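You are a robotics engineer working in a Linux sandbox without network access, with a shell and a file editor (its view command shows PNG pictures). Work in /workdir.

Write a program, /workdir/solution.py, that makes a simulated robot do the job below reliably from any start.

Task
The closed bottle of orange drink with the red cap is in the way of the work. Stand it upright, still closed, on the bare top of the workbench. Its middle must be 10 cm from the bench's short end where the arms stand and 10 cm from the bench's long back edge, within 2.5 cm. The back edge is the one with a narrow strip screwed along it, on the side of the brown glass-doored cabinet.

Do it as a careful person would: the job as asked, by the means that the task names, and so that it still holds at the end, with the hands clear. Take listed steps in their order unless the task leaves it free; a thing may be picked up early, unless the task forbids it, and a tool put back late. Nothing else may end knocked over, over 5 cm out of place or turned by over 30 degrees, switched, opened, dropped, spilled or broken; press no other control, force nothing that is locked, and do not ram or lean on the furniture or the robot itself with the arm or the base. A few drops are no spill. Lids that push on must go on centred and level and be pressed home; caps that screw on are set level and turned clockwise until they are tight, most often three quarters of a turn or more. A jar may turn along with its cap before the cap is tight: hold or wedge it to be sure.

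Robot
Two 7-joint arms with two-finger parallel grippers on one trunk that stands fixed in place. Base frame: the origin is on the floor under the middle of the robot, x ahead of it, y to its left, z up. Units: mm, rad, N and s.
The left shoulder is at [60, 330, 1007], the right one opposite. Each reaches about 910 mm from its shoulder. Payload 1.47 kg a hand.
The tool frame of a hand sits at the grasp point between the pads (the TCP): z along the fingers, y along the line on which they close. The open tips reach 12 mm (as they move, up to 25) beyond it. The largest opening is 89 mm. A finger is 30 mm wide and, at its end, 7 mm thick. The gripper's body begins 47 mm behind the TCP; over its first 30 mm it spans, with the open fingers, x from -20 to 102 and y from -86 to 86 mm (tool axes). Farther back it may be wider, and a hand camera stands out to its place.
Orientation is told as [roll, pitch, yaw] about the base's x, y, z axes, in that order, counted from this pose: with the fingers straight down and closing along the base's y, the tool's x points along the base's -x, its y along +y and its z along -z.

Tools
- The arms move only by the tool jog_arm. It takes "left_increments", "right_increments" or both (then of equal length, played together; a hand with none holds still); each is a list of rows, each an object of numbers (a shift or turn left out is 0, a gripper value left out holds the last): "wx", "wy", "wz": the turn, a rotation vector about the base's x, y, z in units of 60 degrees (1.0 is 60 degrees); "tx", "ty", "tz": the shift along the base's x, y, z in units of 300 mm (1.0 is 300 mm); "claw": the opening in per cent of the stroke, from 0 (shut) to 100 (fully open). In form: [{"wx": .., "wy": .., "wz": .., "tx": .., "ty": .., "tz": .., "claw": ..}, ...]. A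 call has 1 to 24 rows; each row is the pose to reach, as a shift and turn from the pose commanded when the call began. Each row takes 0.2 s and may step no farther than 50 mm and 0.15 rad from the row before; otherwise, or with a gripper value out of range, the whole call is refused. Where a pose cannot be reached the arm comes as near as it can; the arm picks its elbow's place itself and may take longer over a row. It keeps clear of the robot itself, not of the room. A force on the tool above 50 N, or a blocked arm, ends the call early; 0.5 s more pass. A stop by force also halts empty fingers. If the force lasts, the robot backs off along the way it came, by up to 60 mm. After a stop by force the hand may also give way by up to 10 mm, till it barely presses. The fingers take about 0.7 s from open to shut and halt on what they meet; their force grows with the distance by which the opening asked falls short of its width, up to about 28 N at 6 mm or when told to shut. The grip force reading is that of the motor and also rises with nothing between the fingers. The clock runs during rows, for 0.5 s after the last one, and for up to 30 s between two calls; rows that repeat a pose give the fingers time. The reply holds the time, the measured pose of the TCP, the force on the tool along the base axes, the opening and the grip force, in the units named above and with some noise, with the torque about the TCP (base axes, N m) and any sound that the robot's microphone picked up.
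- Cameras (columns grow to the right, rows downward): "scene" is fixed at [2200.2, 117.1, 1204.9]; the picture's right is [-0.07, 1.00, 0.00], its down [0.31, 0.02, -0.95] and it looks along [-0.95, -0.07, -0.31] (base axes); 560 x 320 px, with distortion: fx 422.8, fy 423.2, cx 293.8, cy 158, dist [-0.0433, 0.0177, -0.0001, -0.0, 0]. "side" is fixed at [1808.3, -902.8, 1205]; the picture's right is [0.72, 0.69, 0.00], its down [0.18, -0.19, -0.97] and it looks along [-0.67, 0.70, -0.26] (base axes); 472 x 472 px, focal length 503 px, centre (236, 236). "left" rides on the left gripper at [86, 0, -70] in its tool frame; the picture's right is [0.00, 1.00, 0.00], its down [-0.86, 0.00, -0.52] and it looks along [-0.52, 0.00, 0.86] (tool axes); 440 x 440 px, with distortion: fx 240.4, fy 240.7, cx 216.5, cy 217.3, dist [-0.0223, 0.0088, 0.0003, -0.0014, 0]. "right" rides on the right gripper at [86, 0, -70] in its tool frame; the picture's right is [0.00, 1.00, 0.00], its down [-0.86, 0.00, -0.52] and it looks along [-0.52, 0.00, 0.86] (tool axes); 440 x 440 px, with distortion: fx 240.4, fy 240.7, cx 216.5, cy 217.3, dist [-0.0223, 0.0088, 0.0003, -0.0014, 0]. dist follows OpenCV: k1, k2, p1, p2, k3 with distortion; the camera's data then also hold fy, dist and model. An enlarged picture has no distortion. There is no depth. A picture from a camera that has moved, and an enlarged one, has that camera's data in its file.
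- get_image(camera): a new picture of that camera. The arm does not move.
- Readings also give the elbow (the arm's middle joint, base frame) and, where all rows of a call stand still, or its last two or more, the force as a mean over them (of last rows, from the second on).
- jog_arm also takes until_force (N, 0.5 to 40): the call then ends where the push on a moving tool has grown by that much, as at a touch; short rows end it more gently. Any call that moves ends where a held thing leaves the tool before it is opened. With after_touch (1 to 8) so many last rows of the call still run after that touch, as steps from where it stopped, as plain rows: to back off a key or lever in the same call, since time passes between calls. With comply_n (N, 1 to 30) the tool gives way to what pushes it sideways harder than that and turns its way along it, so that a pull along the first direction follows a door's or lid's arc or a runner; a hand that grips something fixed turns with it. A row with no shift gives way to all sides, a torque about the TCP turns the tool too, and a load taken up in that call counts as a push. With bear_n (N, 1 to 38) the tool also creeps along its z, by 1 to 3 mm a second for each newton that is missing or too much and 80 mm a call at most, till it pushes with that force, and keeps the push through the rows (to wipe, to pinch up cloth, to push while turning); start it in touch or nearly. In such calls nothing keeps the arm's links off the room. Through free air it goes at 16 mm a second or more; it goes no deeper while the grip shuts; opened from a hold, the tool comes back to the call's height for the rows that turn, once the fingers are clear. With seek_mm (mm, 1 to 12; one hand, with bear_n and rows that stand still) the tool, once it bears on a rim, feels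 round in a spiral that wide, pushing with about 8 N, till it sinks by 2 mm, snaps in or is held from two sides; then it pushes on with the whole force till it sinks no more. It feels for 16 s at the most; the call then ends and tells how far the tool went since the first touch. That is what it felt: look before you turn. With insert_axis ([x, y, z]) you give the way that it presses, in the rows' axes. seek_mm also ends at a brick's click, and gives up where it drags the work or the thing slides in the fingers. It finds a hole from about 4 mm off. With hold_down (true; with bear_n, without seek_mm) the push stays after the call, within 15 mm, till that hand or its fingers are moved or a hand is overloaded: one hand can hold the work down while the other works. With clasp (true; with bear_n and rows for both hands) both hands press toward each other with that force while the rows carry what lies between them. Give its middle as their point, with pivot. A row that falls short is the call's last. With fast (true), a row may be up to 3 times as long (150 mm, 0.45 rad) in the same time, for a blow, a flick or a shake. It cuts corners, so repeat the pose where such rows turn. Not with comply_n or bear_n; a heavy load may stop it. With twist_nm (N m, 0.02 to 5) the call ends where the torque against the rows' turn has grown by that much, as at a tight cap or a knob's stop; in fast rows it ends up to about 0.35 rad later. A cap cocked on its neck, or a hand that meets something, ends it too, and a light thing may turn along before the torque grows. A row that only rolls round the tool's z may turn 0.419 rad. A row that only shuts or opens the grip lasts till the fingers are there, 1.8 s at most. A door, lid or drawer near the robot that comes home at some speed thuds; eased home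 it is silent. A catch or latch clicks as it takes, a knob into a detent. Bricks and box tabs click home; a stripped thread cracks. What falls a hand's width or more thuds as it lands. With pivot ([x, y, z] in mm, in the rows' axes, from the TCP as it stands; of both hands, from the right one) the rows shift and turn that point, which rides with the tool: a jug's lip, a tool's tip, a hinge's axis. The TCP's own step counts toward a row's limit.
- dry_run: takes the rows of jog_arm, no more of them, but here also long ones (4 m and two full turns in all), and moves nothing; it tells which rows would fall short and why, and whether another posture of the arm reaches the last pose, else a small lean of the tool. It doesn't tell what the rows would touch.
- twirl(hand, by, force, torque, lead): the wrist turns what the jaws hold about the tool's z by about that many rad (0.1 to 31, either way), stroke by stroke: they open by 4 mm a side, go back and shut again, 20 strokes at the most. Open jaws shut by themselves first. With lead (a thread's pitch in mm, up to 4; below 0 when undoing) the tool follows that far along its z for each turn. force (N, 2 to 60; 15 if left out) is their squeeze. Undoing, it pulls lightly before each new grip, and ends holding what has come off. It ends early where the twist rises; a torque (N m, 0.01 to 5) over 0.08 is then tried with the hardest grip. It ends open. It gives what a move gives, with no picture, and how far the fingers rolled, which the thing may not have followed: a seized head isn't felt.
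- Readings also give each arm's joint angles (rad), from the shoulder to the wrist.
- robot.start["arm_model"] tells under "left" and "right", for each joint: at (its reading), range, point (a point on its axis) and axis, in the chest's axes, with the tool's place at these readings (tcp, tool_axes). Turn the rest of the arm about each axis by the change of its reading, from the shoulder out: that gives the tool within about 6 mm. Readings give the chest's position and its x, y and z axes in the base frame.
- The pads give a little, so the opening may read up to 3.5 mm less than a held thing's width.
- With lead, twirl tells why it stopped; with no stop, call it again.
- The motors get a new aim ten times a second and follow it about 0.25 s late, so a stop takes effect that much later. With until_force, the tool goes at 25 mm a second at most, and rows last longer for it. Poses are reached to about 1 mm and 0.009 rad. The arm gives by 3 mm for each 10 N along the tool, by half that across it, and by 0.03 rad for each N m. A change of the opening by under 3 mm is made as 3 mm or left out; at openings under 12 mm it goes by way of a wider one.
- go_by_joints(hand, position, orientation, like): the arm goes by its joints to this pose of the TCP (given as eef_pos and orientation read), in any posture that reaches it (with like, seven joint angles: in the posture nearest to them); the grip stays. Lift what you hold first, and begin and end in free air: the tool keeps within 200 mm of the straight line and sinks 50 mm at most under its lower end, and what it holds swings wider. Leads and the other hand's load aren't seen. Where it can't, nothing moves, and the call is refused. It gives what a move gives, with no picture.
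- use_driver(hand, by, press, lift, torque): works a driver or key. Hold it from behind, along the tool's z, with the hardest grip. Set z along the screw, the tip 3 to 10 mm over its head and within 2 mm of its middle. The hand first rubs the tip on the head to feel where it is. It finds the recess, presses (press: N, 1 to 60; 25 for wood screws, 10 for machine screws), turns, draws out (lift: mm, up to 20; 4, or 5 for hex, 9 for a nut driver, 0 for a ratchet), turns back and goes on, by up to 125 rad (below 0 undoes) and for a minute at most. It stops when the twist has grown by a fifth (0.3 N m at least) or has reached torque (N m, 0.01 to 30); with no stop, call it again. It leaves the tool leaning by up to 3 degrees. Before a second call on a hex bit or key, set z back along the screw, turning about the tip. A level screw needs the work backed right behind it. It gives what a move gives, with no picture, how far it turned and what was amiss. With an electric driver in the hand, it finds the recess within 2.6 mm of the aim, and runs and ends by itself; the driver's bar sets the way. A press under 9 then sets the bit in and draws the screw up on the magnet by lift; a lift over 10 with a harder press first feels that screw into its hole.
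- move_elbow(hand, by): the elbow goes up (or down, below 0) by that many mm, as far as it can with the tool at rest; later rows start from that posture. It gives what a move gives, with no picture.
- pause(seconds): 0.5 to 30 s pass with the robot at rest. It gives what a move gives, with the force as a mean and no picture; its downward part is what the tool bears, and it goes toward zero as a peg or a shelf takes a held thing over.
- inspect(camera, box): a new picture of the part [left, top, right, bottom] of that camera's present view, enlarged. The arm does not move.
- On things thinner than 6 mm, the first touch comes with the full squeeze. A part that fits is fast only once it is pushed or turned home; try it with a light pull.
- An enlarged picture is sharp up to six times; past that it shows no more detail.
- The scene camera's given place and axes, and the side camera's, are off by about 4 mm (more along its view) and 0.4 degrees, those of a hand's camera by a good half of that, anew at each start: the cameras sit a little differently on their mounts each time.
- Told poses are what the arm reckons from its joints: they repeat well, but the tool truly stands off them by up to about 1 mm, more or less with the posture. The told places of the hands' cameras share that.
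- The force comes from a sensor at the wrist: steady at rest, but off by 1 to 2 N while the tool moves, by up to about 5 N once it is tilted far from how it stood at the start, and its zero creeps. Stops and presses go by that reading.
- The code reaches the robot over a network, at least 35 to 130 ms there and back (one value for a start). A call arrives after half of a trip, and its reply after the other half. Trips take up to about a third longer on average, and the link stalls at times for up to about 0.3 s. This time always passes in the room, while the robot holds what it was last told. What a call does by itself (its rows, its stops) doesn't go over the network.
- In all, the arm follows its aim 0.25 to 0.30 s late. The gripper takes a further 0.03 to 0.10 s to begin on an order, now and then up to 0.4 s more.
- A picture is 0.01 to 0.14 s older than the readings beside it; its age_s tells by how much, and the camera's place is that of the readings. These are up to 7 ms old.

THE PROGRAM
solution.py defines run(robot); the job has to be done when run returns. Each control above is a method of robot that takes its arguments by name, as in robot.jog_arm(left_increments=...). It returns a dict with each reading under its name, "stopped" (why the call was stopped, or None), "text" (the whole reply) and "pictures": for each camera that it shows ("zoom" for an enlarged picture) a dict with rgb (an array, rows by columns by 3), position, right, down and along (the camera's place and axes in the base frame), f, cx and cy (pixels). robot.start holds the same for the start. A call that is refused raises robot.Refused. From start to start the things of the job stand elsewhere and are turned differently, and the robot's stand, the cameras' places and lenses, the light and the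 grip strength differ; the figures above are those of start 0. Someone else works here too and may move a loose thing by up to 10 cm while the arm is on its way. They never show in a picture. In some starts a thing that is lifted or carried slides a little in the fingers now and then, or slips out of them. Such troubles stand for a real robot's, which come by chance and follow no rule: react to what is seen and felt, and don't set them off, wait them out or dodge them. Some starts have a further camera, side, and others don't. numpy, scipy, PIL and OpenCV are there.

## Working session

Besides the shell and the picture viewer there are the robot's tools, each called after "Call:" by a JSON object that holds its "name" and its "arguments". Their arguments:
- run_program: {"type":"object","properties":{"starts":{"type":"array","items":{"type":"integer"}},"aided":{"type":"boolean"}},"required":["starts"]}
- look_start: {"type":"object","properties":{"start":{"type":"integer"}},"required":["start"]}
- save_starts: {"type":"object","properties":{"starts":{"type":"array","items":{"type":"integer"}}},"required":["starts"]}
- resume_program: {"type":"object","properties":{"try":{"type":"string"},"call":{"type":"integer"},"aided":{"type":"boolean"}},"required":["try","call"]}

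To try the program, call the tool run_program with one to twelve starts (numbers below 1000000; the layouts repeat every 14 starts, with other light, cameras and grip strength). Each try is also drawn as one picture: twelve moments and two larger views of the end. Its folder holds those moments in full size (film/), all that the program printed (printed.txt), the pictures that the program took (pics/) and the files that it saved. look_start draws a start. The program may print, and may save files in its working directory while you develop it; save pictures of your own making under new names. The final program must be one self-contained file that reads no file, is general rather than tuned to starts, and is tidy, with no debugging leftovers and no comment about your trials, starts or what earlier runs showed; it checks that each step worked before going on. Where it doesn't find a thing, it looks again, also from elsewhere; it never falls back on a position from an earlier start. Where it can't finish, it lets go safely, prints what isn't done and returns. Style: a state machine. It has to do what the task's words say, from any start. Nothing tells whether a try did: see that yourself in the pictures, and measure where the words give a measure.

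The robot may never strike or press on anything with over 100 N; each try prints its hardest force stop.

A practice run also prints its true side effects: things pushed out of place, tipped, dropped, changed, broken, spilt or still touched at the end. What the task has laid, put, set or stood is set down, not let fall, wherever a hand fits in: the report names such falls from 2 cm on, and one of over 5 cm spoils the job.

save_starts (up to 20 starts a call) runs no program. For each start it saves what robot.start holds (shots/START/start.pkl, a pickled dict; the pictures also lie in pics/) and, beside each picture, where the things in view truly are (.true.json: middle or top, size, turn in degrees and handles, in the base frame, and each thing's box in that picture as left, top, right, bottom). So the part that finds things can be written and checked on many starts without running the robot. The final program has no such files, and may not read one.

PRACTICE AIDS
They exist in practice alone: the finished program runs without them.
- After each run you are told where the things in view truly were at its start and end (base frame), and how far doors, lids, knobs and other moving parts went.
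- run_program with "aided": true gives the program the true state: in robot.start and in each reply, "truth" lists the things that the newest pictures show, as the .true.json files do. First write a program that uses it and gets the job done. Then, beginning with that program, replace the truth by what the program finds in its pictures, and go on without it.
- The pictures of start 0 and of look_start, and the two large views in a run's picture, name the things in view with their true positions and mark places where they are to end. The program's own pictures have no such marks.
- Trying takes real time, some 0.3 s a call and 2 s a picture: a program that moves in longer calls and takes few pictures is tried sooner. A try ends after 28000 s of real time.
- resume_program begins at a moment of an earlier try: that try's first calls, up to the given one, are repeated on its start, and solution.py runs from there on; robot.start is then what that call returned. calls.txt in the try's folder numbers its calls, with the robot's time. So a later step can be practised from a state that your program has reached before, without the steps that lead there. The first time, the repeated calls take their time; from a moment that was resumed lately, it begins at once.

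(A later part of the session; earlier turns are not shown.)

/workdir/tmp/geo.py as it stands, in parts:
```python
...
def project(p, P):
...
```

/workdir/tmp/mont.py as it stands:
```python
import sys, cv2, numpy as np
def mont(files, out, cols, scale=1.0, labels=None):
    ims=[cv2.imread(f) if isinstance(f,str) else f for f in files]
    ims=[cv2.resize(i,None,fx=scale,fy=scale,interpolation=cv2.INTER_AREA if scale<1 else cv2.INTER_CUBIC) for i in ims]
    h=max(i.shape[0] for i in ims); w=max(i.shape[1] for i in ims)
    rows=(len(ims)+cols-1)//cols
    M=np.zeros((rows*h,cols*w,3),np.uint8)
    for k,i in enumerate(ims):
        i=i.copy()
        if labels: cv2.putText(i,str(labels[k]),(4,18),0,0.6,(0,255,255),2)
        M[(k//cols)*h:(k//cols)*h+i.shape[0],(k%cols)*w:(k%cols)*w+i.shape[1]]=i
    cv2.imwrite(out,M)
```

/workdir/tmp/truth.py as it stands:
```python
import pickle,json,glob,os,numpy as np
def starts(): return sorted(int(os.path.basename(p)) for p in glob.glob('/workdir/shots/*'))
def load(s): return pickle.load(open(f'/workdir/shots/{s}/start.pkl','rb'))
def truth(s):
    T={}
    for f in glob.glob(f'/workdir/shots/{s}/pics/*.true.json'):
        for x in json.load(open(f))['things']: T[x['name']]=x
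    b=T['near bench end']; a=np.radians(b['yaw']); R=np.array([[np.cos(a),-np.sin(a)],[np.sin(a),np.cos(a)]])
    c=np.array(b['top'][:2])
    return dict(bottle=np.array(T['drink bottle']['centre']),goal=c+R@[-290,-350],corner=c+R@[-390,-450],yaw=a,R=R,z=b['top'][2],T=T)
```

Call:
{"name": "run_program", "arguments": {"starts": [3,4,7,8,10,12,13,14,15,16,17,18], "aided": true}}

```text
start 3: the program ran to its end; ended at 39 s after 37 calls; force stops 0; side effects: none; picture: runs/008_start3/film.png
truly, at the start (base frame, mm): drink bottle middle [728.0, -336.0, 832.0], turned 104.0 degrees; near bench end top [841.0, 78.0, 720.0], turned -45.0 degrees; bottle cap middle [728.0, -336.0, 922.0], turned 104.0 degrees; wooden hand plane middle [752.0, 299.0, 755.0], turned -33.0 degrees
truly, at the end (base frame, mm): drink bottle middle [387.0, 37.0, 814.0], turned -175.0 degrees; near bench end top [841.0, 78.0, 720.0], turned -45.0 degrees; bottle cap middle [387.0, 37.0, 904.0], turned -175.0 degrees
park 3.0  [ 426. -401. 1023.] 0.2 88.8 [([728.0, -336.0, 832.0], 0)] 
like [-0.08  0.05 -0.26  2.4   2.08  0.88 -2.52]
go 9.8  [ 606. -392.  958.] -0.2 88.8 [([728.0, -336.0, 832.0], 0)] 
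over 10.8  [ 606. -392.  958.] -0.3 88.8 [([728.0, -336.0, 832.0], 0)] 
over 12.1  [ 606. -392.  909.] 0.0 88.8 [([728.0, -336.0, 832.0], 0)] 
pre 13.2  [ 624. -383.  878.] -0.3 88.8 [([728.0, -336.0, 832.0], 0)] 
near 14.4  [ 674. -360.  863.] -0.2 88.8 [([728.0, -336.0, 832.0], 0)] 
in 15.9  [ 724. -338.  848.] 0.0 88.8 [([728.0, -336.0, 832.0], 0)] 
zero 17.2  [ 724. -338.  848.] -0.1 88.8 [([728.0, -336.0, 832.0], 0)] 
shut 19.0  [ 724. -338.  849.] 2.5 47.6 [([729.0, -336.0, 832.0], 0)] 
lift 20.3  [ 724. -337.  871.] -4.0 47.6 [([729.0, -335.0, 855.0], 0)] 
weigh 21.4  [ 724. -337.  872.] -4.0 47.6 [([729.0, -335.0, 855.0], 0)] 
carry 23.6  [ 641. -245.  873.] -3.7 47.6 [([644.0, -241.0, 857.0], 0)] 
carry 25.8  [ 557. -154.  873.] -4.2 47.6 [([559.0, -148.0, 856.0], 0)] 
carry 27.9  [473. -60. 874.] -4.0 47.6 [([473.0, -55.0, 857.0], 0)] 
carry 30.1  [390.  32. 873.] -3.9 47.6 [([388.0, 38.0, 856.0], 0)] 
weigh 31.3  [389.  32. 873.] -3.9 47.6 [([387.0, 37.0, 856.0], 0)] 
down 34.0 stopped in row 11 (right hand): the force on the tool changed by as much as was asked; the [390.  32. 831.] -3.7 47.2 [([388.0, 37.0, 814.0], 0)] 
weigh 35.2  [390.  32. 830.] -2.1 47.2 [([388.0, 37.0, 814.0], 0)] 
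open 36.5  [390.  32. 831.] 0.0 88.8 [([387.0, 37.0, 814.0], 0)] 
back 37.8  [414. -45. 851.] -0.2 88.8 [([387.0, 37.0, 814.0], 0)] 
back 39.3  [430. -91. 940.] -0.1 88.8 [([387.0, 37.0, 814.0], 0)]

start 4: the program ran to its end; ended at 31 s after 37 calls; force stops 0; side effects: none; picture: runs/008_start4/film.png
truly, at the start (base frame, mm): drink bottle middle [742.0, 11.0, 832.0], turned -46.0 degrees; near bench end top [912.0, 148.0, 720.0], turned -45.0 degrees; bottle cap middle [742.0, 11.0, 922.0], turned -46.0 degrees
truly, at the end (base frame, mm): drink bottle middle [460.0, 106.0, 814.0], turned 9.0 degrees; near bench end top [912.0, 148.0, 720.0], turned -45.0 degrees; bottle cap middle [460.0, 106.0, 904.0], turned 9.0 degrees
park 2.0  [ 438. -147. 1066.] -0.2 88.8 [([742.0, 11.0, 832.0], 0)] 
like [ 0.23  0.31 -0.02  2.06  2.1   0.79 -2.46]
go 5.3  [659. -94. 958.] 0.2 88.8 [([742.0, 11.0, 832.0], 0)] 
over 6.2  [659. -94. 958.] 0.3 88.8 [([742.0, 11.0, 832.0], 0)] 
over 7.3  [659. -94. 908.] 0.3 88.8 [([742.0, 11.0, 832.0], 0)] 
pre 8.5  [671. -77. 878.] 0.1 88.8 [([742.0, 11.0, 832.0], 0)] 
near 9.5  [705. -36. 864.] 0.2 88.8 [([742.0, 11.0, 832.0], 0)] 
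in 11.1  [739.   8. 848.] 0.5 88.8 [([742.0, 11.0, 832.0], 0)] 
zero 12.2  [739.   8. 848.] 0.4 88.8 [([742.0, 11.0, 832.0], 0)] 
shut 14.0  [739.   8. 849.] 2.8 48.1 [([742.0, 11.0, 832.0], 0)] 
lift 15.3  [739.   8. 872.] -3.6 48.1 [([742.0, 11.0, 855.0], 1)] 
weigh 16.3  [739.   8. 872.] -3.6 48.1 [([742.0, 12.0, 855.0], 1)] 
carry 17.8  [670.  32. 873.] -3.3 48.1 [([672.0, 36.0, 856.0], 0)] 
carry 19.2  [600.  55. 873.] -3.0 48.1 [([601.0, 59.0, 857.0], 0)] 
carry 20.7  [531.  78. 873.] -3.5 48.1 [([531.0, 83.0, 857.0], 0)] 
carry 22.1  [460. 102. 872.] -3.3 48.1 [([459.0, 107.0, 856.0], 1)] 
weigh 23.2  [461. 102. 872.] -3.4 48.1 [([460.0, 107.0, 856.0], 1)] 
down 25.9 stopped in row 11 (right hand): the force on the tool changed by as much as was asked; the [460. 102. 831.] -3.4 48.1 [([459.0, 107.0, 814.0], 1)] 
weigh 26.9  [461. 102. 831.] -3.3 48.1 [([460.0, 107.0, 814.0], 1)] 
open 28.8  [460. 102. 831.] 0.3 88.8 [([460.0, 106.0, 814.0], 0)] 
back 30.0  [484.  26. 851.] 0.5 88.8 [([460.0, 106.0, 814.0], 0)] 
back 31.4  [500. -23. 941.] 0.2 88.8 [([460.0, 106.0, 814.0], 0)]

start 7: the program ran to its end; ended at 36 s after 37 calls; force stops 0; side effects: none; picture: runs/008_start7/film.png
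truly, at the start (base frame, mm): drink bottle middle [753.0, -276.0, 832.0], turned 140.0 degrees; near bench end top [912.0, 78.0, 720.0], turned -45.0 degrees; bottle cap middle [753.0, -276.0, 922.0], turned 140.0 degrees
truly, at the end (base frame, mm): drink bottle middle [459.0, 37.0, 814.0], turned -148.0 degrees; near bench end top [912.0, 78.0, 720.0], turned -45.0 degrees; bottle cap middle [459.0, 37.0, 904.0], turned -148.0 degrees
park 2.8  [ 398. -296. 1063.] 0.2 88.9 [([753.0, -276.0, 832.0], 0)] 
like [-0.02  0.13 -0.21  2.31  2.1   0.87 -2.51]
go 6.7  [ 636. -342.  958.] 0.6 88.9 [([753.0, -276.0, 832.0], 0)] 
over 7.7  [ 636. -342.  958.] 0.7 88.9 [([753.0, -276.0, 832.0], 0)] 
over 9.0  [ 636. -342.  909.] 0.9 88.9 [([753.0, -276.0, 832.0], 0)] 
pre 10.1  [ 654. -332.  878.] 0.7 88.9 [([753.0, -276.0, 832.0], 0)] 
near 11.2  [ 702. -306.  863.] 0.8 88.9 [([753.0, -276.0, 832.0], 0)] 
in 12.8  [ 750. -278.  847.] 0.9 88.9 [([753.0, -276.0, 832.0], 0)] 
zero 14.0  [ 749. -278.  847.] 1.0 88.9 [([753.0, -276.0, 832.0], 0)] 
shut 16.1  [ 749. -278.  848.] 4.2 48.0 [([754.0, -275.0, 832.0], 0)] 
lift 17.6  [ 749. -278.  872.] -3.2 48.0 [([754.0, -274.0, 856.0], 1)] 
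weigh 18.7  [ 750. -278.  872.] -3.2 48.0 [([754.0, -274.0, 856.0], 1)] 
carry 20.7  [ 676. -200.  873.] -2.8 48.0 [([680.0, -196.0, 857.0], 1)] 
carry 22.8  [ 605. -123.  873.] -2.9 48.0 [([607.0, -118.0, 857.0], 1)] 
carry 24.8  [533. -46. 872.] -3.1 48.0 [([533.0, -41.0, 856.0], 1)] 
carry 26.8  [460.  32. 874.] -3.0 48.0 [([459.0, 37.0, 858.0], 0)] 
weigh 28.0  [460.  31. 874.] -3.1 48.0 [([459.0, 37.0, 858.0], 0)] 
down 30.9 stopped in row 11 (right hand): the force on the tool changed by as much as was asked; the [460.  32. 830.] -3.1 48.0 [([459.0, 38.0, 814.0], 0)] 
weigh 32.0  [460.  32. 830.] -3.3 48.0 [([459.0, 38.0, 814.0], 0)] 
open 33.4  [460.  32. 830.] 0.6 88.9 [([459.0, 37.0, 814.0], 0)] 
back 34.6  [477. -46. 850.] 0.7 88.9 [([459.0, 37.0, 814.0], 0)] 
back 36.2  [489. -96. 940.] 0.7 88.9 [([459.0, 37.0, 814.0], 0)]

start 8: the program ran to its end; ended at 35 s after 37 calls; force stops 0; side effects: none; picture: runs/008_start8/film.png
truly, at the start (base frame, mm): drink bottle middle [676.0, -257.0, 832.0], turned 78.0 degrees; near bench end top [841.0, 78.0, 720.0], turned -45.0 degrees; bottle cap middle [676.0, -257.0, 922.0], turned 78.0 degrees
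truly, at the end (base frame, mm): drink bottle middle [387.0, 36.0, 814.0], turned 153.0 degrees; near bench end top [841.0, 78.0, 720.0], turned -45.0 degrees; bottle cap middle [387.0, 36.0, 904.0], turned 153.0 degrees
park 3.0  [ 517. -356.  969.] -0.2 88.8 [([676.0, -257.0, 832.0], 0)] 
like [-0.03 -0.09 -0.23  2.56  2.04  0.9  -2.54]
go 6.8  [ 562. -328.  958.] 0.3 88.8 [([676.0, -257.0, 832.0], 0)] 
over 7.9  [ 563. -328.  959.] 0.3 88.8 [([676.0, -257.0, 832.0], 0)] 
over 9.3  [ 562. -327.  908.] 0.3 88.8 [([676.0, -257.0, 832.0], 0)] 
pre 10.3  [ 579. -317.  878.] 0.6 88.8 [([676.0, -257.0, 832.0], 0)] 
near 11.5  [ 626. -289.  863.] 0.4 88.8 [([676.0, -257.0, 832.0], 0)] 
in 13.0  [ 672. -258.  848.] 0.4 88.8 [([676.0, -257.0, 832.0], 0)] 
zero 14.2  [ 672. -259.  848.] 0.5 88.8 [([676.0, -257.0, 832.0], 0)] 
shut 15.6  [ 672. -259.  849.] 3.1 47.3 [([676.0, -256.0, 832.0], 0)] 
lift 17.0  [ 672. -259.  871.] -3.3 47.3 [([676.0, -256.0, 855.0], 1)] 
weigh 18.1  [ 672. -259.  872.] -3.4 47.3 [([677.0, -256.0, 855.0], 1)] 
carry 20.0  [ 602. -186.  873.] -3.6 47.3 [([605.0, -181.0, 856.0], 0)] 
carry 22.1  [ 530. -113.  874.] -3.6 47.3 [([532.0, -108.0, 857.0], 0)] 
carry 24.1  [461. -41. 873.] -3.6 47.3 [([461.0, -36.0, 856.0], 0)] 
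carry 26.1  [390.  31. 872.] -3.6 47.3 [([388.0, 36.0, 856.0], 0)] 
weigh 27.3  [390.  32. 872.] -3.7 47.3 [([388.0, 36.0, 856.0], 0)] 
down 30.1 stopped in row 11 (right hand): the force on the tool changed by as much as was asked; the [390.  32. 831.] -3.7 47.3 [([388.0, 37.0, 814.0], 0)] 
weigh 31.2  [390.  32. 831.] -2.3 47.3 [([387.0, 36.0, 814.0], 0)] 
open 32.5  [390.  32. 831.] 0.3 88.8 [([387.0, 36.0, 814.0], 0)] 
back 33.8  [414. -45. 850.] 0.0 88.8 [([387.0, 36.0, 814.0], 0)] 
back 35.3  [430. -92. 941.] 0.0 88.8 [([387.0, 36.0, 814.0], 0)]

start 10: the program ran to its end; ended at 33 s after 37 calls; force stops 0; side effects: none; picture: runs/008_start10/film.png
truly, at the start (base frame, mm): drink bottle middle [803.0, -215.0, 832.0], turned 53.0 degrees; near bench end top [877.0, 113.0, 720.0], turned -45.0 degrees; bottle cap middle [803.0, -215.0, 922.0], turned 53.0 degrees
truly, at the end (base frame, mm): drink bottle middle [425.0, 71.0, 814.0], turned 125.0 degrees; near bench end top [877.0, 113.0, 720.0], turned -45.0 degrees; bottle cap middle [425.0, 71.0, 904.0], turned 125.0 degrees
park 2.4  [ 404. -226. 1054.] 0.0 88.8 [([803.0, -215.0, 832.0], 0)] 
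like [ 0.04  0.28 -0.15  2.11  2.11  0.83 -2.46]
go 5.9  [ 692. -290.  958.] 0.5 88.8 [([803.0, -215.0, 832.0], 0)] 
over 6.8  [ 692. -290.  958.] 0.6 88.8 [([803.0, -215.0, 832.0], 0)] 
over 7.9  [ 692. -290.  908.] 0.4 88.8 [([803.0, -215.0, 832.0], 0)] 
pre 8.9  [ 708. -278.  878.] 0.4 88.8 [([803.0, -215.0, 832.0], 0)] 
near 10.2  [ 753. -248.  862.] 0.6 88.8 [([803.0, -215.0, 832.0], 0)] 
in 11.7  [ 800. -217.  848.] 0.5 88.8 [([803.0, -215.0, 832.0], 0)] 
zero 12.8  [ 799. -218.  849.] 0.4 88.8 [([803.0, -215.0, 832.0], 0)] 
shut 14.5  [ 800. -217.  850.] 2.9 47.7 [([804.0, -215.0, 832.0], 0)] 
lift 15.8  [ 800. -218.  872.] -3.4 47.7 [([804.0, -216.0, 854.0], 1)] 
weigh 16.8  [ 800. -218.  872.] -3.5 47.7 [([804.0, -216.0, 854.0], 1)] 
carry 18.7  [ 706. -145.  873.] -3.7 47.7 [([709.0, -142.0, 856.0], 1)] 
carry 20.5  [613. -76. 873.] -3.7 47.7 [([615.0, -72.0, 856.0], 1)] 
carry 22.4  [519.  -4. 873.] -3.8 47.7 [([519.0, 0.0, 856.0], 1)] 
carry 24.3  [427.  67. 873.] -3.5 47.7 [([426.0, 71.0, 855.0], 1)] 
weigh 25.4  [427.  66. 873.] -3.7 47.7 [([425.0, 71.0, 855.0], 0)] 
down 28.0 stopped in row 10 (right hand): the force on the tool changed by as much as was asked; the [426.  67. 832.] -3.7 47.7 [([425.0, 72.0, 814.0], 1)] 
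weigh 29.1  [426.  67. 832.] -3.0 47.7 [([424.0, 71.0, 814.0], 0)] 
open 30.3  [426.  67. 832.] 0.3 88.4 [([425.0, 71.0, 814.0], 0)] 
back 31.5  [450.  -9. 852.] 0.1 88.4 [([425.0, 71.0, 814.0], 0)] 
back 33.0  [466. -57. 942.] 0.3 88.4 [([425.0, 71.0, 814.0], 0)]

start 12: the program ran to its end; ended at 34 s after 37 calls; force stops 0; side effects: none; picture: runs/008_start12/film.png
truly, at the start (base frame, mm): drink bottle middle [753.0, -90.0, 832.0], turned 22.0 degrees; near bench end top [947.0, 114.0, 720.0], turned -45.0 degrees; bottle cap middle [753.0, -90.0, 922.0], turned 22.0 degrees
truly, at the end (base frame, mm): drink bottle middle [494.0, 73.0, 814.0], turned 83.0 degrees; near bench end top [947.0, 114.0, 720.0], turned -45.0 degrees; bottle cap middle [494.0, 73.0, 904.0], turned 83.0 degrees
park 2.6  [ 469. -185.  981.] 0.0 88.8 [([753.0, -90.0, 832.0], 0)] 
like [ 0.13  0.23 -0.08  2.18  2.1   0.83 -2.48]
go 6.3  [ 657. -183.  958.] 0.3 88.8 [([753.0, -90.0, 832.0], 0)] 
over 7.3  [ 656. -184.  958.] 0.6 88.8 [([753.0, -90.0, 832.0], 0)] 
over 8.6  [ 657. -183.  908.] 0.2 88.8 [([753.0, -90.0, 832.0], 0)] 
pre 9.7  [ 671. -169.  878.] 0.6 88.8 [([753.0, -90.0, 832.0], 0)] 
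near 10.8  [ 711. -132.  863.] 0.4 88.8 [([753.0, -90.0, 832.0], 0)] 
in 12.3  [750. -92. 848.] 0.4 88.8 [([753.0, -90.0, 832.0], 0)] 
zero 13.6  [749. -93. 848.] 0.4 88.8 [([753.0, -90.0, 832.0], 0)] 
shut 15.3  [749. -93. 848.] 2.9 48.0 [([753.0, -88.0, 832.0], 0)] 
lift 16.7  [749. -92. 872.] -3.8 48.0 [([753.0, -87.0, 855.0], 1)] 
weigh 17.8  [750. -92. 872.] -4.0 48.0 [([753.0, -87.0, 855.0], 1)] 
carry 19.4  [687. -53. 873.] -3.6 48.0 [([689.0, -47.0, 856.0], 0)] 
carry 21.1  [623. -12. 873.] -3.7 48.0 [([624.0, -6.0, 857.0], 1)] 
carry 22.6  [559.  28. 873.] -4.1 48.0 [([558.0, 34.0, 856.0], 0)] 
carry 24.2  [496.  68. 873.] -3.9 48.0 [([494.0, 74.0, 856.0], 0)] 
weigh 25.4  [496.  68. 873.] -3.9 48.0 [([494.0, 73.0, 857.0], 0)] 
down 28.3 stopped in row 11 (right hand): the force on the tool changed by as much as was asked; the [496.  68. 831.] -3.5 48.0 [([494.0, 74.0, 814.0], 0)] 
weigh 29.4  [496.  68. 831.] -3.9 48.0 [([494.0, 74.0, 814.0], 0)] 
open 30.8  [495.  68. 831.] 0.2 88.8 [([494.0, 73.0, 814.0], 0)] 
back 32.1  [513. -11. 851.] 0.0 88.8 [([494.0, 73.0, 814.0], 0)] 
back 33.7  [523. -59. 940.] -0.2 88.8 [([494.0, 73.0, 814.0], 0)]

start 13: the program ran to its end; ended at 32 s after 37 calls; force stops 0; side effects: none; picture: runs/008_start13/film.png
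truly, at the start (base frame, mm): drink bottle middle [702.0, 48.0, 832.0], turned -141.0 degrees; near bench end top [877.0, 113.0, 720.0], turned -45.0 degrees; bottle cap middle [702.0, 48.0, 922.0], turned -141.0 degrees; wooden hand plane middle [788.0, 334.0, 755.0], turned -33.0 degrees
truly, at the end (base frame, mm): drink bottle middle [424.0, 71.0, 814.0], turned -87.0 degrees; near bench end top [877.0, 113.0, 720.0], turned -45.0 degrees; bottle cap middle [424.0, 71.0, 904.0], turned -87.0 degrees
park 2.0  [ 371. -126. 1070.] -0.2 88.8 [([702.0, 48.0, 832.0], 0)] 
like [ 0.26  0.26  0.01  2.13  2.1   0.8  -2.48]
go 5.3  [626. -62. 958.] -3.5 88.8 [([702.0, 48.0, 832.0], 0)] 
over 6.2  [625. -63. 958.] -3.4 88.8 [([702.0, 48.0, 832.0], 0)] 
over 7.4  [627. -62. 908.] -3.1 88.8 [([702.0, 48.0, 832.0], 0)] 
pre 8.4  [638. -45. 879.] -3.1 88.8 [([702.0, 48.0, 832.0], 0)] 
near 9.5  [669.  -1. 863.] -3.0 88.8 [([702.0, 48.0, 832.0], 0)] 
in 11.0  [699.  45. 848.] -3.7 88.8 [([702.0, 48.0, 832.0], 0)] 
zero 12.1  [699.  45. 848.] -3.7 88.8 [([702.0, 48.0, 832.0], 0)] 
shut 13.8  [700.  45. 849.] -1.0 47.6 [([702.0, 49.0, 832.0], 0)] 
lift 15.3  [699.  45. 872.] -6.9 47.6 [([701.0, 49.0, 855.0], 1)] 
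weigh 16.3  [699.  45. 872.] -6.9 47.6 [([701.0, 49.0, 856.0], 0)] 
carry 17.8  [631.  50. 873.] -6.3 47.6 [([632.0, 55.0, 857.0], 0)] 
carry 19.3  [563.  55. 872.] -5.9 47.6 [([563.0, 60.0, 856.0], 0)] 
carry 20.8  [495.  62. 873.] -4.9 47.6 [([494.0, 67.0, 857.0], 0)] 
carry 22.4  [425.  67. 873.] -4.8 47.6 [([424.0, 71.0, 856.0], 0)] 
weigh 23.6  [425.  67. 873.] -4.6 47.6 [([424.0, 71.0, 856.0], 0)] 
down 26.4 stopped in row 11 (right hand): the force on the tool changed by as much as was asked; the [426.  67. 831.] -4.3 47.6 [([424.0, 71.0, 814.0], 0)] 
weigh 27.4  [426.  67. 831.] -4.2 47.6 [([424.0, 71.0, 814.0], 0)] 
open 28.7  [426.  67. 830.] -0.8 88.8 [([424.0, 71.0, 814.0], 0)] 
back 29.9  [450. -10. 851.] -0.6 88.8 [([424.0, 71.0, 814.0], 0)] 
back 31.4  [465. -57. 940.] -0.8 88.8 [([424.0, 71.0, 814.0], 0)]

start 14: the program ran to its end; ended at 34 s after 37 calls; force stops 0; side effects: none; picture: runs/008_start14/film.png
truly, at the start (base frame, mm): drink bottle middle [875.0, -82.0, 832.0], turned -66.0 degrees; near bench end top [841.0, 78.0, 720.0], turned -45.0 degrees
truly, at the end (base frame, mm): drink bottle middle [384.0, 51.0, 814.0], turned 4.0 degrees; near bench end top [841.0, 78.0, 720.0], turned -45.0 degrees; bottle cap middle [384.0, 51.0, 904.0], turned 4.0 degrees
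park 2.4  [ 413. -209. 1043.] 0.0 88.9 [([875.0, -82.0, 832.0], 0)] 
like [ 0.16  0.56 -0.08  1.7   2.05  0.73 -2.32]
go 5.8  [ 775. -172.  958.] -0.4 88.9 [([875.0, -82.0, 832.0], 0)] 
over 6.8  [ 776. -170.  958.] -1.1 88.9 [([875.0, -82.0, 832.0], 0)] 
over 8.0  [ 775. -172.  909.] -0.5 88.9 [([875.0, -82.0, 832.0], 0)] 
pre 9.2  [ 790. -158.  877.] -1.2 88.9 [([875.0, -82.0, 832.0], 0)] 
near 10.3  [ 832. -122.  864.] -0.5 88.9 [([875.0, -82.0, 832.0], 0)] 
in 11.8  [872. -84. 848.] -0.4 88.9 [([875.0, -82.0, 832.0], 0)] 
zero 12.9  [872. -84. 848.] -0.6 88.9 [([875.0, -82.0, 832.0], 0)] 
shut 14.7  [872. -85. 848.] 1.7 47.3 [([876.0, -81.0, 832.0], 0)] 
lift 16.5  [872. -84. 871.] -4.9 46.9 [([875.0, -80.0, 848.0], 8)] 
weigh 17.6  [872. -84. 871.] -4.6 46.9 [([875.0, -81.0, 848.0], 8)] 
carry 19.7  [752. -56. 874.] -4.7 46.9 [([754.0, -52.0, 847.0], 9)] 
carry 21.8  [630. -27. 874.] -4.4 46.9 [([632.0, -22.0, 847.0], 9)] 
carry 23.9  [510.   3. 873.] -4.5 46.9 [([510.0, 8.0, 846.0], 9)] 
carry 26.0  [390.  31. 872.] -4.4 46.9 [([388.0, 36.0, 845.0], 9)] 
weigh 27.2  [389.  32. 872.] -4.4 46.9 [([388.0, 36.0, 846.0], 9)] 
down 29.2 stopped in row 7 (right hand): the force on the tool changed by as much as was asked; the  [390.  32. 845.] -4.5 46.9 [([389.0, 33.0, 819.0], 11)] 
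weigh 30.3  [390.  32. 845.] -4.2 46.9 [([390.0, 33.0, 819.0], 11)] 
open 31.6  [390.  32. 846.] -0.5 88.9 [([390.0, 55.0, 815.0], 4)] 
back 32.8  [415. -45. 866.] -0.5 88.9 [([384.0, 51.0, 814.0], 0)] 
back 34.3  [431. -91. 956.] -0.7 88.9 [([384.0, 51.0, 814.0], 0)]

start 15: the program ran to its end; ended at 35 s after 37 calls; force stops 0; side effects: none; picture: runs/008_start15/film.png
truly, at the start (base frame, mm): drink bottle middle [678.0, -307.0, 832.0], turned 161.0 degrees; near bench end top [877.0, 113.0, 720.0], turned -45.0 degrees; bottle cap middle [678.0, -307.0, 922.0], turned 161.0 degrees
truly, at the end (base frame, mm): drink bottle middle [427.0, 72.0, 814.0], turned -118.0 degrees; near bench end top [877.0, 113.0, 720.0], turned -45.0 degrees; bottle cap middle [427.0, 72.0, 904.0], turned -118.0 degrees
park 2.8  [ 450. -322. 1032.] -0.1 88.7 [([678.0, -307.0, 832.0], 0)] 
like [-0.07 -0.09 -0.27  2.56  2.04  0.89 -2.55]
go 6.6  [ 558. -369.  957.] -0.1 88.7 [([678.0, -307.0, 832.0], 0)] 
over 7.6  [ 559. -367.  959.] 0.0 88.7 [([678.0, -307.0, 832.0], 0)] 
over 8.7  [ 559. -369.  908.] 0.2 88.7 [([678.0, -307.0, 832.0], 0)] 
pre 9.7  [ 577. -358.  878.] -0.5 88.7 [([678.0, -307.0, 832.0], 0)] 
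near 11.6  [ 624. -334.  863.] -0.3 88.7 [([678.0, -307.0, 832.0], 0)] 
in 13.0  [ 675. -310.  848.] -0.2 88.7 [([678.0, -307.0, 832.0], 0)] 
zero 14.2  [ 674. -310.  848.] -0.2 88.7 [([678.0, -307.0, 832.0], 0)] 
shut 15.9  [ 675. -310.  848.] 2.2 47.3 [([680.0, -308.0, 832.0], 1)] 
lift 17.9  [ 675. -308.  872.] -4.3 47.3 [([680.0, -307.0, 856.0], 1)] 
weigh 19.0  [ 675. -308.  872.] -4.2 47.3 [([681.0, -307.0, 856.0], 1)] 
carry 20.9  [ 612. -215.  874.] -4.0 47.3 [([617.0, -212.0, 857.0], 1)] 
carry 22.7  [ 551. -121.  873.] -3.7 47.3 [([554.0, -117.0, 857.0], 1)] 
carry 24.6  [488. -27. 872.] -4.1 47.3 [([490.0, -22.0, 856.0], 1)] 
carry 26.5  [426.  66. 874.] -3.7 47.3 [([426.0, 71.0, 857.0], 1)] 
weigh 27.6  [425.  66. 874.] -3.8 47.3 [([426.0, 71.0, 857.0], 1)] 
down 30.4 stopped in row 11 (right hand): the force on the tool changed by as much as was asked; the [426.  67. 831.] -3.6 47.3 [([426.0, 72.0, 814.0], 1)] 
weigh 31.4  [426.  67. 831.] -3.8 47.3 [([426.0, 72.0, 815.0], 1)] 
open 32.7  [425.  67. 831.] 0.1 88.4 [([427.0, 72.0, 814.0], 0)] 
back 33.9  [450.  -9. 851.] 0.0 88.4 [([427.0, 72.0, 814.0], 0)] 
back 35.4  [465. -58. 942.] 0.3 88.4 [([427.0, 72.0, 814.0], 0)]

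start 16: the program ran to its end; ended at 35 s after 37 calls; force stops 0; side effects: none; picture: runs/008_start16/film.png
truly, at the start (base frame, mm): drink bottle middle [787.0, -309.0, 832.0], turned 34.0 degrees; near bench end top [841.0, 78.0, 720.0], turned -45.0 degrees; bottle cap middle [787.0, -309.0, 922.0], turned 34.0 degrees
truly, at the end (base frame, mm): drink bottle middle [388.0, 37.0, 814.0], turned 120.0 degrees; near bench end top [841.0, 78.0, 720.0], turned -45.0 degrees; bottle cap middle [388.0, 37.0, 904.0], turned 120.0 degrees
park 2.8  [ 438. -286.  997.] 0.0 89.0 [([787.0, -309.0, 832.0], 0)] 
like [-0.04  0.21 -0.22  2.2   2.11  0.86 -2.48]
go 6.7  [ 667. -369.  957.] -0.4 89.0 [([787.0, -309.0, 832.0], 0)] 
over 7.7  [ 668. -370.  959.] -0.2 89.0 [([787.0, -309.0, 832.0], 0)] 
over 8.9  [ 667. -368.  908.] -0.1 89.0 [([787.0, -309.0, 832.0], 0)] 
pre 9.9  [ 685. -360.  879.] 0.1 89.0 [([787.0, -309.0, 832.0], 0)] 
near 11.0  [ 735. -336.  862.] -0.3 89.0 [([787.0, -309.0, 832.0], 0)] 
in 12.5  [ 783. -310.  848.] 0.1 89.0 [([787.0, -309.0, 832.0], 0)] 
zero 13.6  [ 783. -311.  848.] 0.0 89.0 [([787.0, -309.0, 832.0], 0)] 
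shut 15.9  [ 783. -311.  849.] 3.1 48.0 [([788.0, -308.0, 832.0], 0)] 
lift 17.2  [ 783. -310.  871.] -4.2 47.7 [([788.0, -307.0, 854.0], 0)] 
weigh 18.2  [ 783. -310.  872.] -3.9 47.7 [([787.0, -308.0, 854.0], 0)] 
carry 20.3  [ 686. -225.  873.] -3.6 47.7 [([689.0, -221.0, 856.0], 0)] 
carry 22.4  [ 586. -140.  873.] -4.0 47.7 [([588.0, -135.0, 855.0], 0)] 
carry 24.5  [488. -54. 873.] -3.9 47.7 [([488.0, -49.0, 856.0], 0)] 
carry 26.6  [390.  32. 873.] -3.9 47.7 [([388.0, 37.0, 856.0], 0)] 
weigh 27.7  [390.  32. 873.] -4.1 47.7 [([388.0, 37.0, 856.0], 0)] 
down 30.3 stopped in row 10 (right hand): the force on the tool changed by as much as was asked; the [390.  32. 832.] -3.9 47.7 [([388.0, 37.0, 814.0], 0)] 
weigh 31.4  [390.  32. 832.] -4.1 47.7 [([388.0, 37.0, 814.0], 0)] 
open 32.7  [390.  32. 832.] -0.3 89.0 [([388.0, 37.0, 814.0], 0)] 
back 33.9  [414. -44. 851.] -0.1 89.0 [([388.0, 37.0, 814.0], 0)] 
back 35.3  [431. -92. 942.] -0.2 89.0 [([388.0, 37.0, 814.0], 0)]

start 17: the program ran to its end; ended at 34 s after 37 calls; force stops 0; side effects: none; picture: runs/008_start17/film.png
truly, at the start (base frame, mm): drink bottle middle [728.0, -336.0, 832.0], turned 104.0 degrees; near bench end top [841.0, 78.0, 720.0], turned -45.0 degrees; bottle cap middle [728.0, -336.0, 922.0], turned 104.0 degrees
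truly, at the end (base frame, mm): drink bottle middle [390.0, 36.0, 814.0], turned -175.0 degrees; near bench end top [841.0, 78.0, 720.0], turned -45.0 degrees; bottle cap middle [390.0, 36.0, 904.0], turned -175.0 degrees
park 2.2  [ 457. -340. 1017.] 0.1 88.8 [([728.0, -336.0, 832.0], 0)] 
like [-0.08  0.05 -0.26  2.4   2.08  0.88 -2.52]
go 6.1  [ 606. -392.  958.] 0.0 88.8 [([728.0, -336.0, 832.0], 0)] 
over 7.0  [ 606. -391.  959.] 0.0 88.8 [([728.0, -336.0, 832.0], 0)] 
over 8.1  [ 606. -392.  908.] 0.1 88.8 [([728.0, -336.0, 832.0], 0)] 
pre 9.1  [ 625. -383.  877.] 0.1 88.8 [([728.0, -336.0, 832.0], 0)] 
near 10.1  [ 674. -361.  863.] 0.1 88.8 [([728.0, -336.0, 832.0], 0)] 
in 11.6  [ 725. -337.  848.] 0.2 88.8 [([728.0, -336.0, 832.0], 0)] 
zero 12.7  [ 724. -338.  849.] 0.2 88.8 [([728.0, -336.0, 832.0], 0)] 
shut 14.4  [ 724. -337.  849.] 0.3 48.0 [([729.0, -336.0, 832.0], 0)] 
lift 15.6  [ 725. -338.  872.] -3.7 48.0 [([729.0, -338.0, 855.0], 0)] 
weigh 16.7  [ 725. -338.  872.] -3.8 48.0 [([730.0, -338.0, 855.0], 0)] 
carry 18.7  [ 640. -245.  874.] -3.7 48.0 [([644.0, -243.0, 857.0], 0)] 
carry 20.8  [ 556. -153.  872.] -4.0 48.0 [([560.0, -149.0, 855.0], 0)] 
carry 22.8  [474. -61. 873.] -4.0 48.0 [([475.0, -57.0, 856.0], 0)] 
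carry 24.9  [390.  32. 873.] -4.2 48.0 [([390.0, 36.0, 855.0], 0)] 
weigh 26.0  [390.  32. 873.] -3.8 48.0 [([390.0, 36.0, 855.0], 0)] 
down 28.6 stopped in row 10 (right hand): the force on the tool changed by as much as was asked; the [390.  32. 832.] -3.7 48.0 [([390.0, 36.0, 814.0], 0)] 
weigh 29.7  [390.  32. 832.] -3.7 48.0 [([390.0, 37.0, 814.0], 0)] 
open 30.9  [390.  32. 832.] 0.1 88.8 [([390.0, 36.0, 814.0], 0)] 
back 32.1  [414. -44. 851.] -0.1 88.8 [([390.0, 36.0, 814.0], 0)] 
back 33.5  [430. -92. 942.] -0.1 88.8 [([390.0, 36.0, 814.0], 0)]

start 18: the program ran to its end; ended at 30 s after 37 calls; force stops 0; side effects: none; picture: runs/008_start18/film.png
truly, at the start (base frame, mm): drink bottle middle [742.0, 11.0, 832.0], turned -46.0 degrees; near bench end top [912.0, 149.0, 720.0], turned -45.0 degrees; bottle cap middle [742.0, 11.0, 922.0], turned -46.0 degrees
truly, at the end (base frame, mm): drink bottle middle [459.0, 108.0, 814.0], turned 10.0 degrees; near bench end top [912.0, 149.0, 720.0], turned -45.0 degrees; bottle cap middle [459.0, 108.0, 904.0], turned 10.0 degrees
park 1.8  [ 444. -132. 1010.] -0.3 88.8 [([742.0, 11.0, 832.0], 0)] 
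like [ 0.23  0.31 -0.02  2.07  2.1   0.79 -2.46]
go 5.0  [659. -94. 958.] -0.9 88.8 [([742.0, 11.0, 832.0], 0)] 
over 5.9  [658. -94. 958.] -0.8 88.8 [([742.0, 11.0, 832.0], 0)] 
over 6.9  [660. -94. 908.] -0.5 88.8 [([742.0, 11.0, 832.0], 0)] 
pre 7.9  [670. -78. 878.] -0.2 88.8 [([742.0, 11.0, 832.0], 0)] 
near 8.9  [706. -35. 863.] -0.6 88.8 [([742.0, 11.0, 832.0], 0)] 
in 10.3  [739.   8. 847.] -0.5 88.8 [([742.0, 11.0, 832.0], 0)] 
zero 11.4  [739.   8. 847.] -0.6 88.8 [([742.0, 11.0, 832.0], 0)] 
shut 13.1  [739.   7. 848.] 2.1 48.4 [([742.0, 11.0, 832.0], 0)] 
lift 14.3  [739.   8. 872.] -4.4 48.0 [([743.0, 13.0, 856.0], 1)] 
weigh 15.4  [739.   8. 871.] -4.6 48.0 [([743.0, 13.0, 856.0], 1)] 
carry 16.8  [670.  31. 873.] -4.1 48.4 [([672.0, 37.0, 857.0], 0)] 
carry 18.2  [600.  56. 874.] -4.3 48.0 [([601.0, 61.0, 858.0], 1)] 
carry 19.6  [531.  79. 873.] -4.4 48.0 [([530.0, 84.0, 857.0], 1)] 
carry 21.0  [460. 102. 873.] -4.6 48.0 [([458.0, 107.0, 857.0], 1)] 
weigh 22.1  [460. 102. 872.] -4.2 48.0 [([459.0, 107.0, 857.0], 1)] 
down 24.8 stopped in row 11 (right hand): the force on the tool changed by as much as was asked; the [461. 104. 830.] -3.8 48.0 [([459.0, 109.0, 814.0], 1)] 
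weigh 25.9  [460. 103. 830.] -4.2 48.0 [([458.0, 108.0, 814.0], 0)] 
open 27.1  [461. 103. 830.] -0.3 88.3 [([459.0, 108.0, 814.0], 0)] 
back 28.2  [484.  27. 850.] -0.1 88.3 [([459.0, 108.0, 814.0], 0)] 
back 29.6  [501. -21. 939.] -0.3 88.3 [([459.0, 108.0, 814.0], 0)]
```

```bash
cd /workdir; cat >> tmp/truth.py <<'E'
import cv2
def pic(path):
    p=json.load(open(path.replace('.png','.json')))
    p={k:(np.array(v,float) if isinstance(v,list) else v) for k,v in p.items()}
    p['rgb']=cv2.imread(path)[...,::-1].copy(); return p
E
python3 - <<'E'
import sys; sys.path.insert(0,'/workdir/tmp')
from truth import *; from geo import *
np.set_printoptions(precision=2,suppress=True,linewidth=200)
def col(p,P):
    uv=project(p,P); h,w=p['rgb'].shape[:2]
    ok=(uv[:,0]>1)&(uv[:,0]<w-2)&(uv[:,1]>1)&(uv[:,1]<(h-2 if h!=440 else 385))
    if ok.sum()==0: return None
    u=uv[ok].round().astype(int); return np.median(p['rgb'][u[:,1],u[:,0]],0)
import collections
C=collections.defaultdict(list)
for s in starts():
    d=load(s);t=truth(s); b=t['bottle']
    L=lambda x,y,z: np.r_[t['corner']+t['R']@[x,y],z]
    for c,p in d['pictures'].items():
        for name,P in dict(cap=[b+[0,0,90]],body=[b+[0,0,z] for z in(-60,-30,0)],bench=[L(x,y,720) for x,y in((100,100),(100,250),(150,300),(130,200))],board=[L(x,y,738) for x,y in((330,150),(450,400),(560,620),(400,250))],plane=[L(x,y,755) for x,y in((100,530),(250,560))]).items():
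            v=col(p,np.array(P))
            if v is not None and v.max()>70: C[name,'hand' if c in('left','right') else 'fix'].append(v)
for k,v in sorted(C.items()):
    v=np.array(v); R,G,B=v.T
    print(k,len(v)); 
    for n,f in (('R',R),('(R-G)/R',(R-G)/R),('(G-B)/R',(G-B)/R),('(R-B)/(R+B)',(R-B)/(R+B))): print('    ',n,np.percentile(f,[0,5,25,50,75,95,100]))
E
python3 -c "
import sys,glob; sys.path.insert(0,'tmp')
from mont import mont
f=[sorted(x for x in glob.glob(r+'/pics/*_right.png'))[k] for r in sorted(glob.glob('runs/008*'))[:12] for k in (1,-5)]
mont(f,'tmp/m.png',6,0.7,[x.split('/')[1][4:] for x in f])
"
```

```text
('bench', 'fix') 68
     R [169.   186.57 203.38 218.5  230.75 251.3  254.5 ]
     (R-G)/R [0.04 0.07 0.11 0.14 0.15 0.18 0.24]
     (G-B)/R [-0.01  0.03  0.06  0.08  0.1   0.11  0.23]
     (R-B)/(R+B) [0.04 0.07 0.1  0.12 0.14 0.16 0.3 ]
('bench', 'hand') 50
     R [178.   186.22 203.   217.75 228.25 248.15 253.5 ]
     (R-G)/R [0.08 0.1  0.12 0.13 0.16 0.18 0.2 ]
     (G-B)/R [0.02 0.04 0.07 0.08 0.09 0.11 0.12]
     (R-B)/(R+B) [0.07 0.08 0.1  0.12 0.14 0.16 0.19]
('board', 'fix') 68
     R [118.   124.7  140.25 155.25 173.5  206.92 240.5 ]
     (R-G)/R [0.06 0.08 0.16 0.22 0.24 0.27 0.3 ]
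     (G-B)/R [0.02 0.06 0.13 0.18 0.2  0.22 0.24]
     (R-B)/(R+B) [0.05 0.08 0.17 0.25 0.28 0.32 0.35]
('board', 'hand') 58
     R [ 84.5   92.75 126.25 136.25 147.75 172.45 255.  ]
     (R-G)/R [0.19 0.21 0.22 0.24 0.26 0.33 0.36]
     (G-B)/R [0.15 0.17 0.19 0.2  0.22 0.37 0.58]
     (R-B)/(R+B) [0.22 0.25 0.27 0.28 0.31 0.56 0.85]
('body', 'fix') 68
     R [139.   150.35 160.   178.   196.   251.25 255.  ]
     (R-G)/R [0.15 0.32 0.37 0.39 0.4  0.43 0.45]
     (G-B)/R [0.39 0.43 0.49 0.51 0.55 0.59 0.69]
     (R-B)/(R+B) [0.41 0.66 0.76 0.84 0.89 0.95 1.  ]
('body', 'hand') 48
     R [141.   160.   227.75 237.5  253.25 255.   255.  ]
     (R-G)/R [0.1  0.15 0.28 0.32 0.37 0.4  0.43]
     (G-B)/R [0.41 0.42 0.53 0.57 0.61 0.68 0.69]
     (R-B)/(R+B) [0.35 0.45 0.67 0.83 0.94 0.98 0.99]
('cap', 'fix') 68
     R [105.   129.   152.   169.5  204.25 242.   255.  ]
     (R-G)/R [0.03 0.33 0.62 0.7  0.75 0.8  0.85]
     (G-B)/R [-0.09 -0.07 -0.04 -0.03 -0.02  0.    0.02]
     (R-B)/(R+B) [0.01 0.19 0.41 0.49 0.55 0.62 0.67]
('cap', 'hand') 19
     R [201.  222.6 236.  242.  255.  255.  255. ]
     (R-G)/R [0.56 0.59 0.64 0.66 0.68 0.7  0.71]
     (G-B)/R [-0.08 -0.07 -0.05 -0.04 -0.04 -0.03 -0.03]
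     (R-B)/(R+B) [0.35 0.36 0.41 0.44 0.47 0.49 0.5 ]
('plane', 'fix') 66
     R [ 73.    86.62 123.12 142.   158.5  192.75 229.  ]
     (R-G)/R [0.08 0.16 0.26 0.34 0.37 0.41 0.56]
     (G-B)/R [-0.03  0.    0.07  0.09  0.1   0.13  0.33]
     (R-B)/(R+B) [0.03 0.13 0.2  0.27 0.3  0.37 0.6 ]
('plane', 'hand') 46
     R [ 80.5   83.62 109.25 126.75 141.88 158.   190.  ]
     (R-G)/R [0.1  0.26 0.35 0.37 0.38 0.41 0.46]
     (G-B)/R [-0.02  0.05  0.07  0.08  0.09  0.11  0.12]
     (R-B)/(R+B) [0.04 0.18 0.26 0.29 0.31 0.34 0.41]
```

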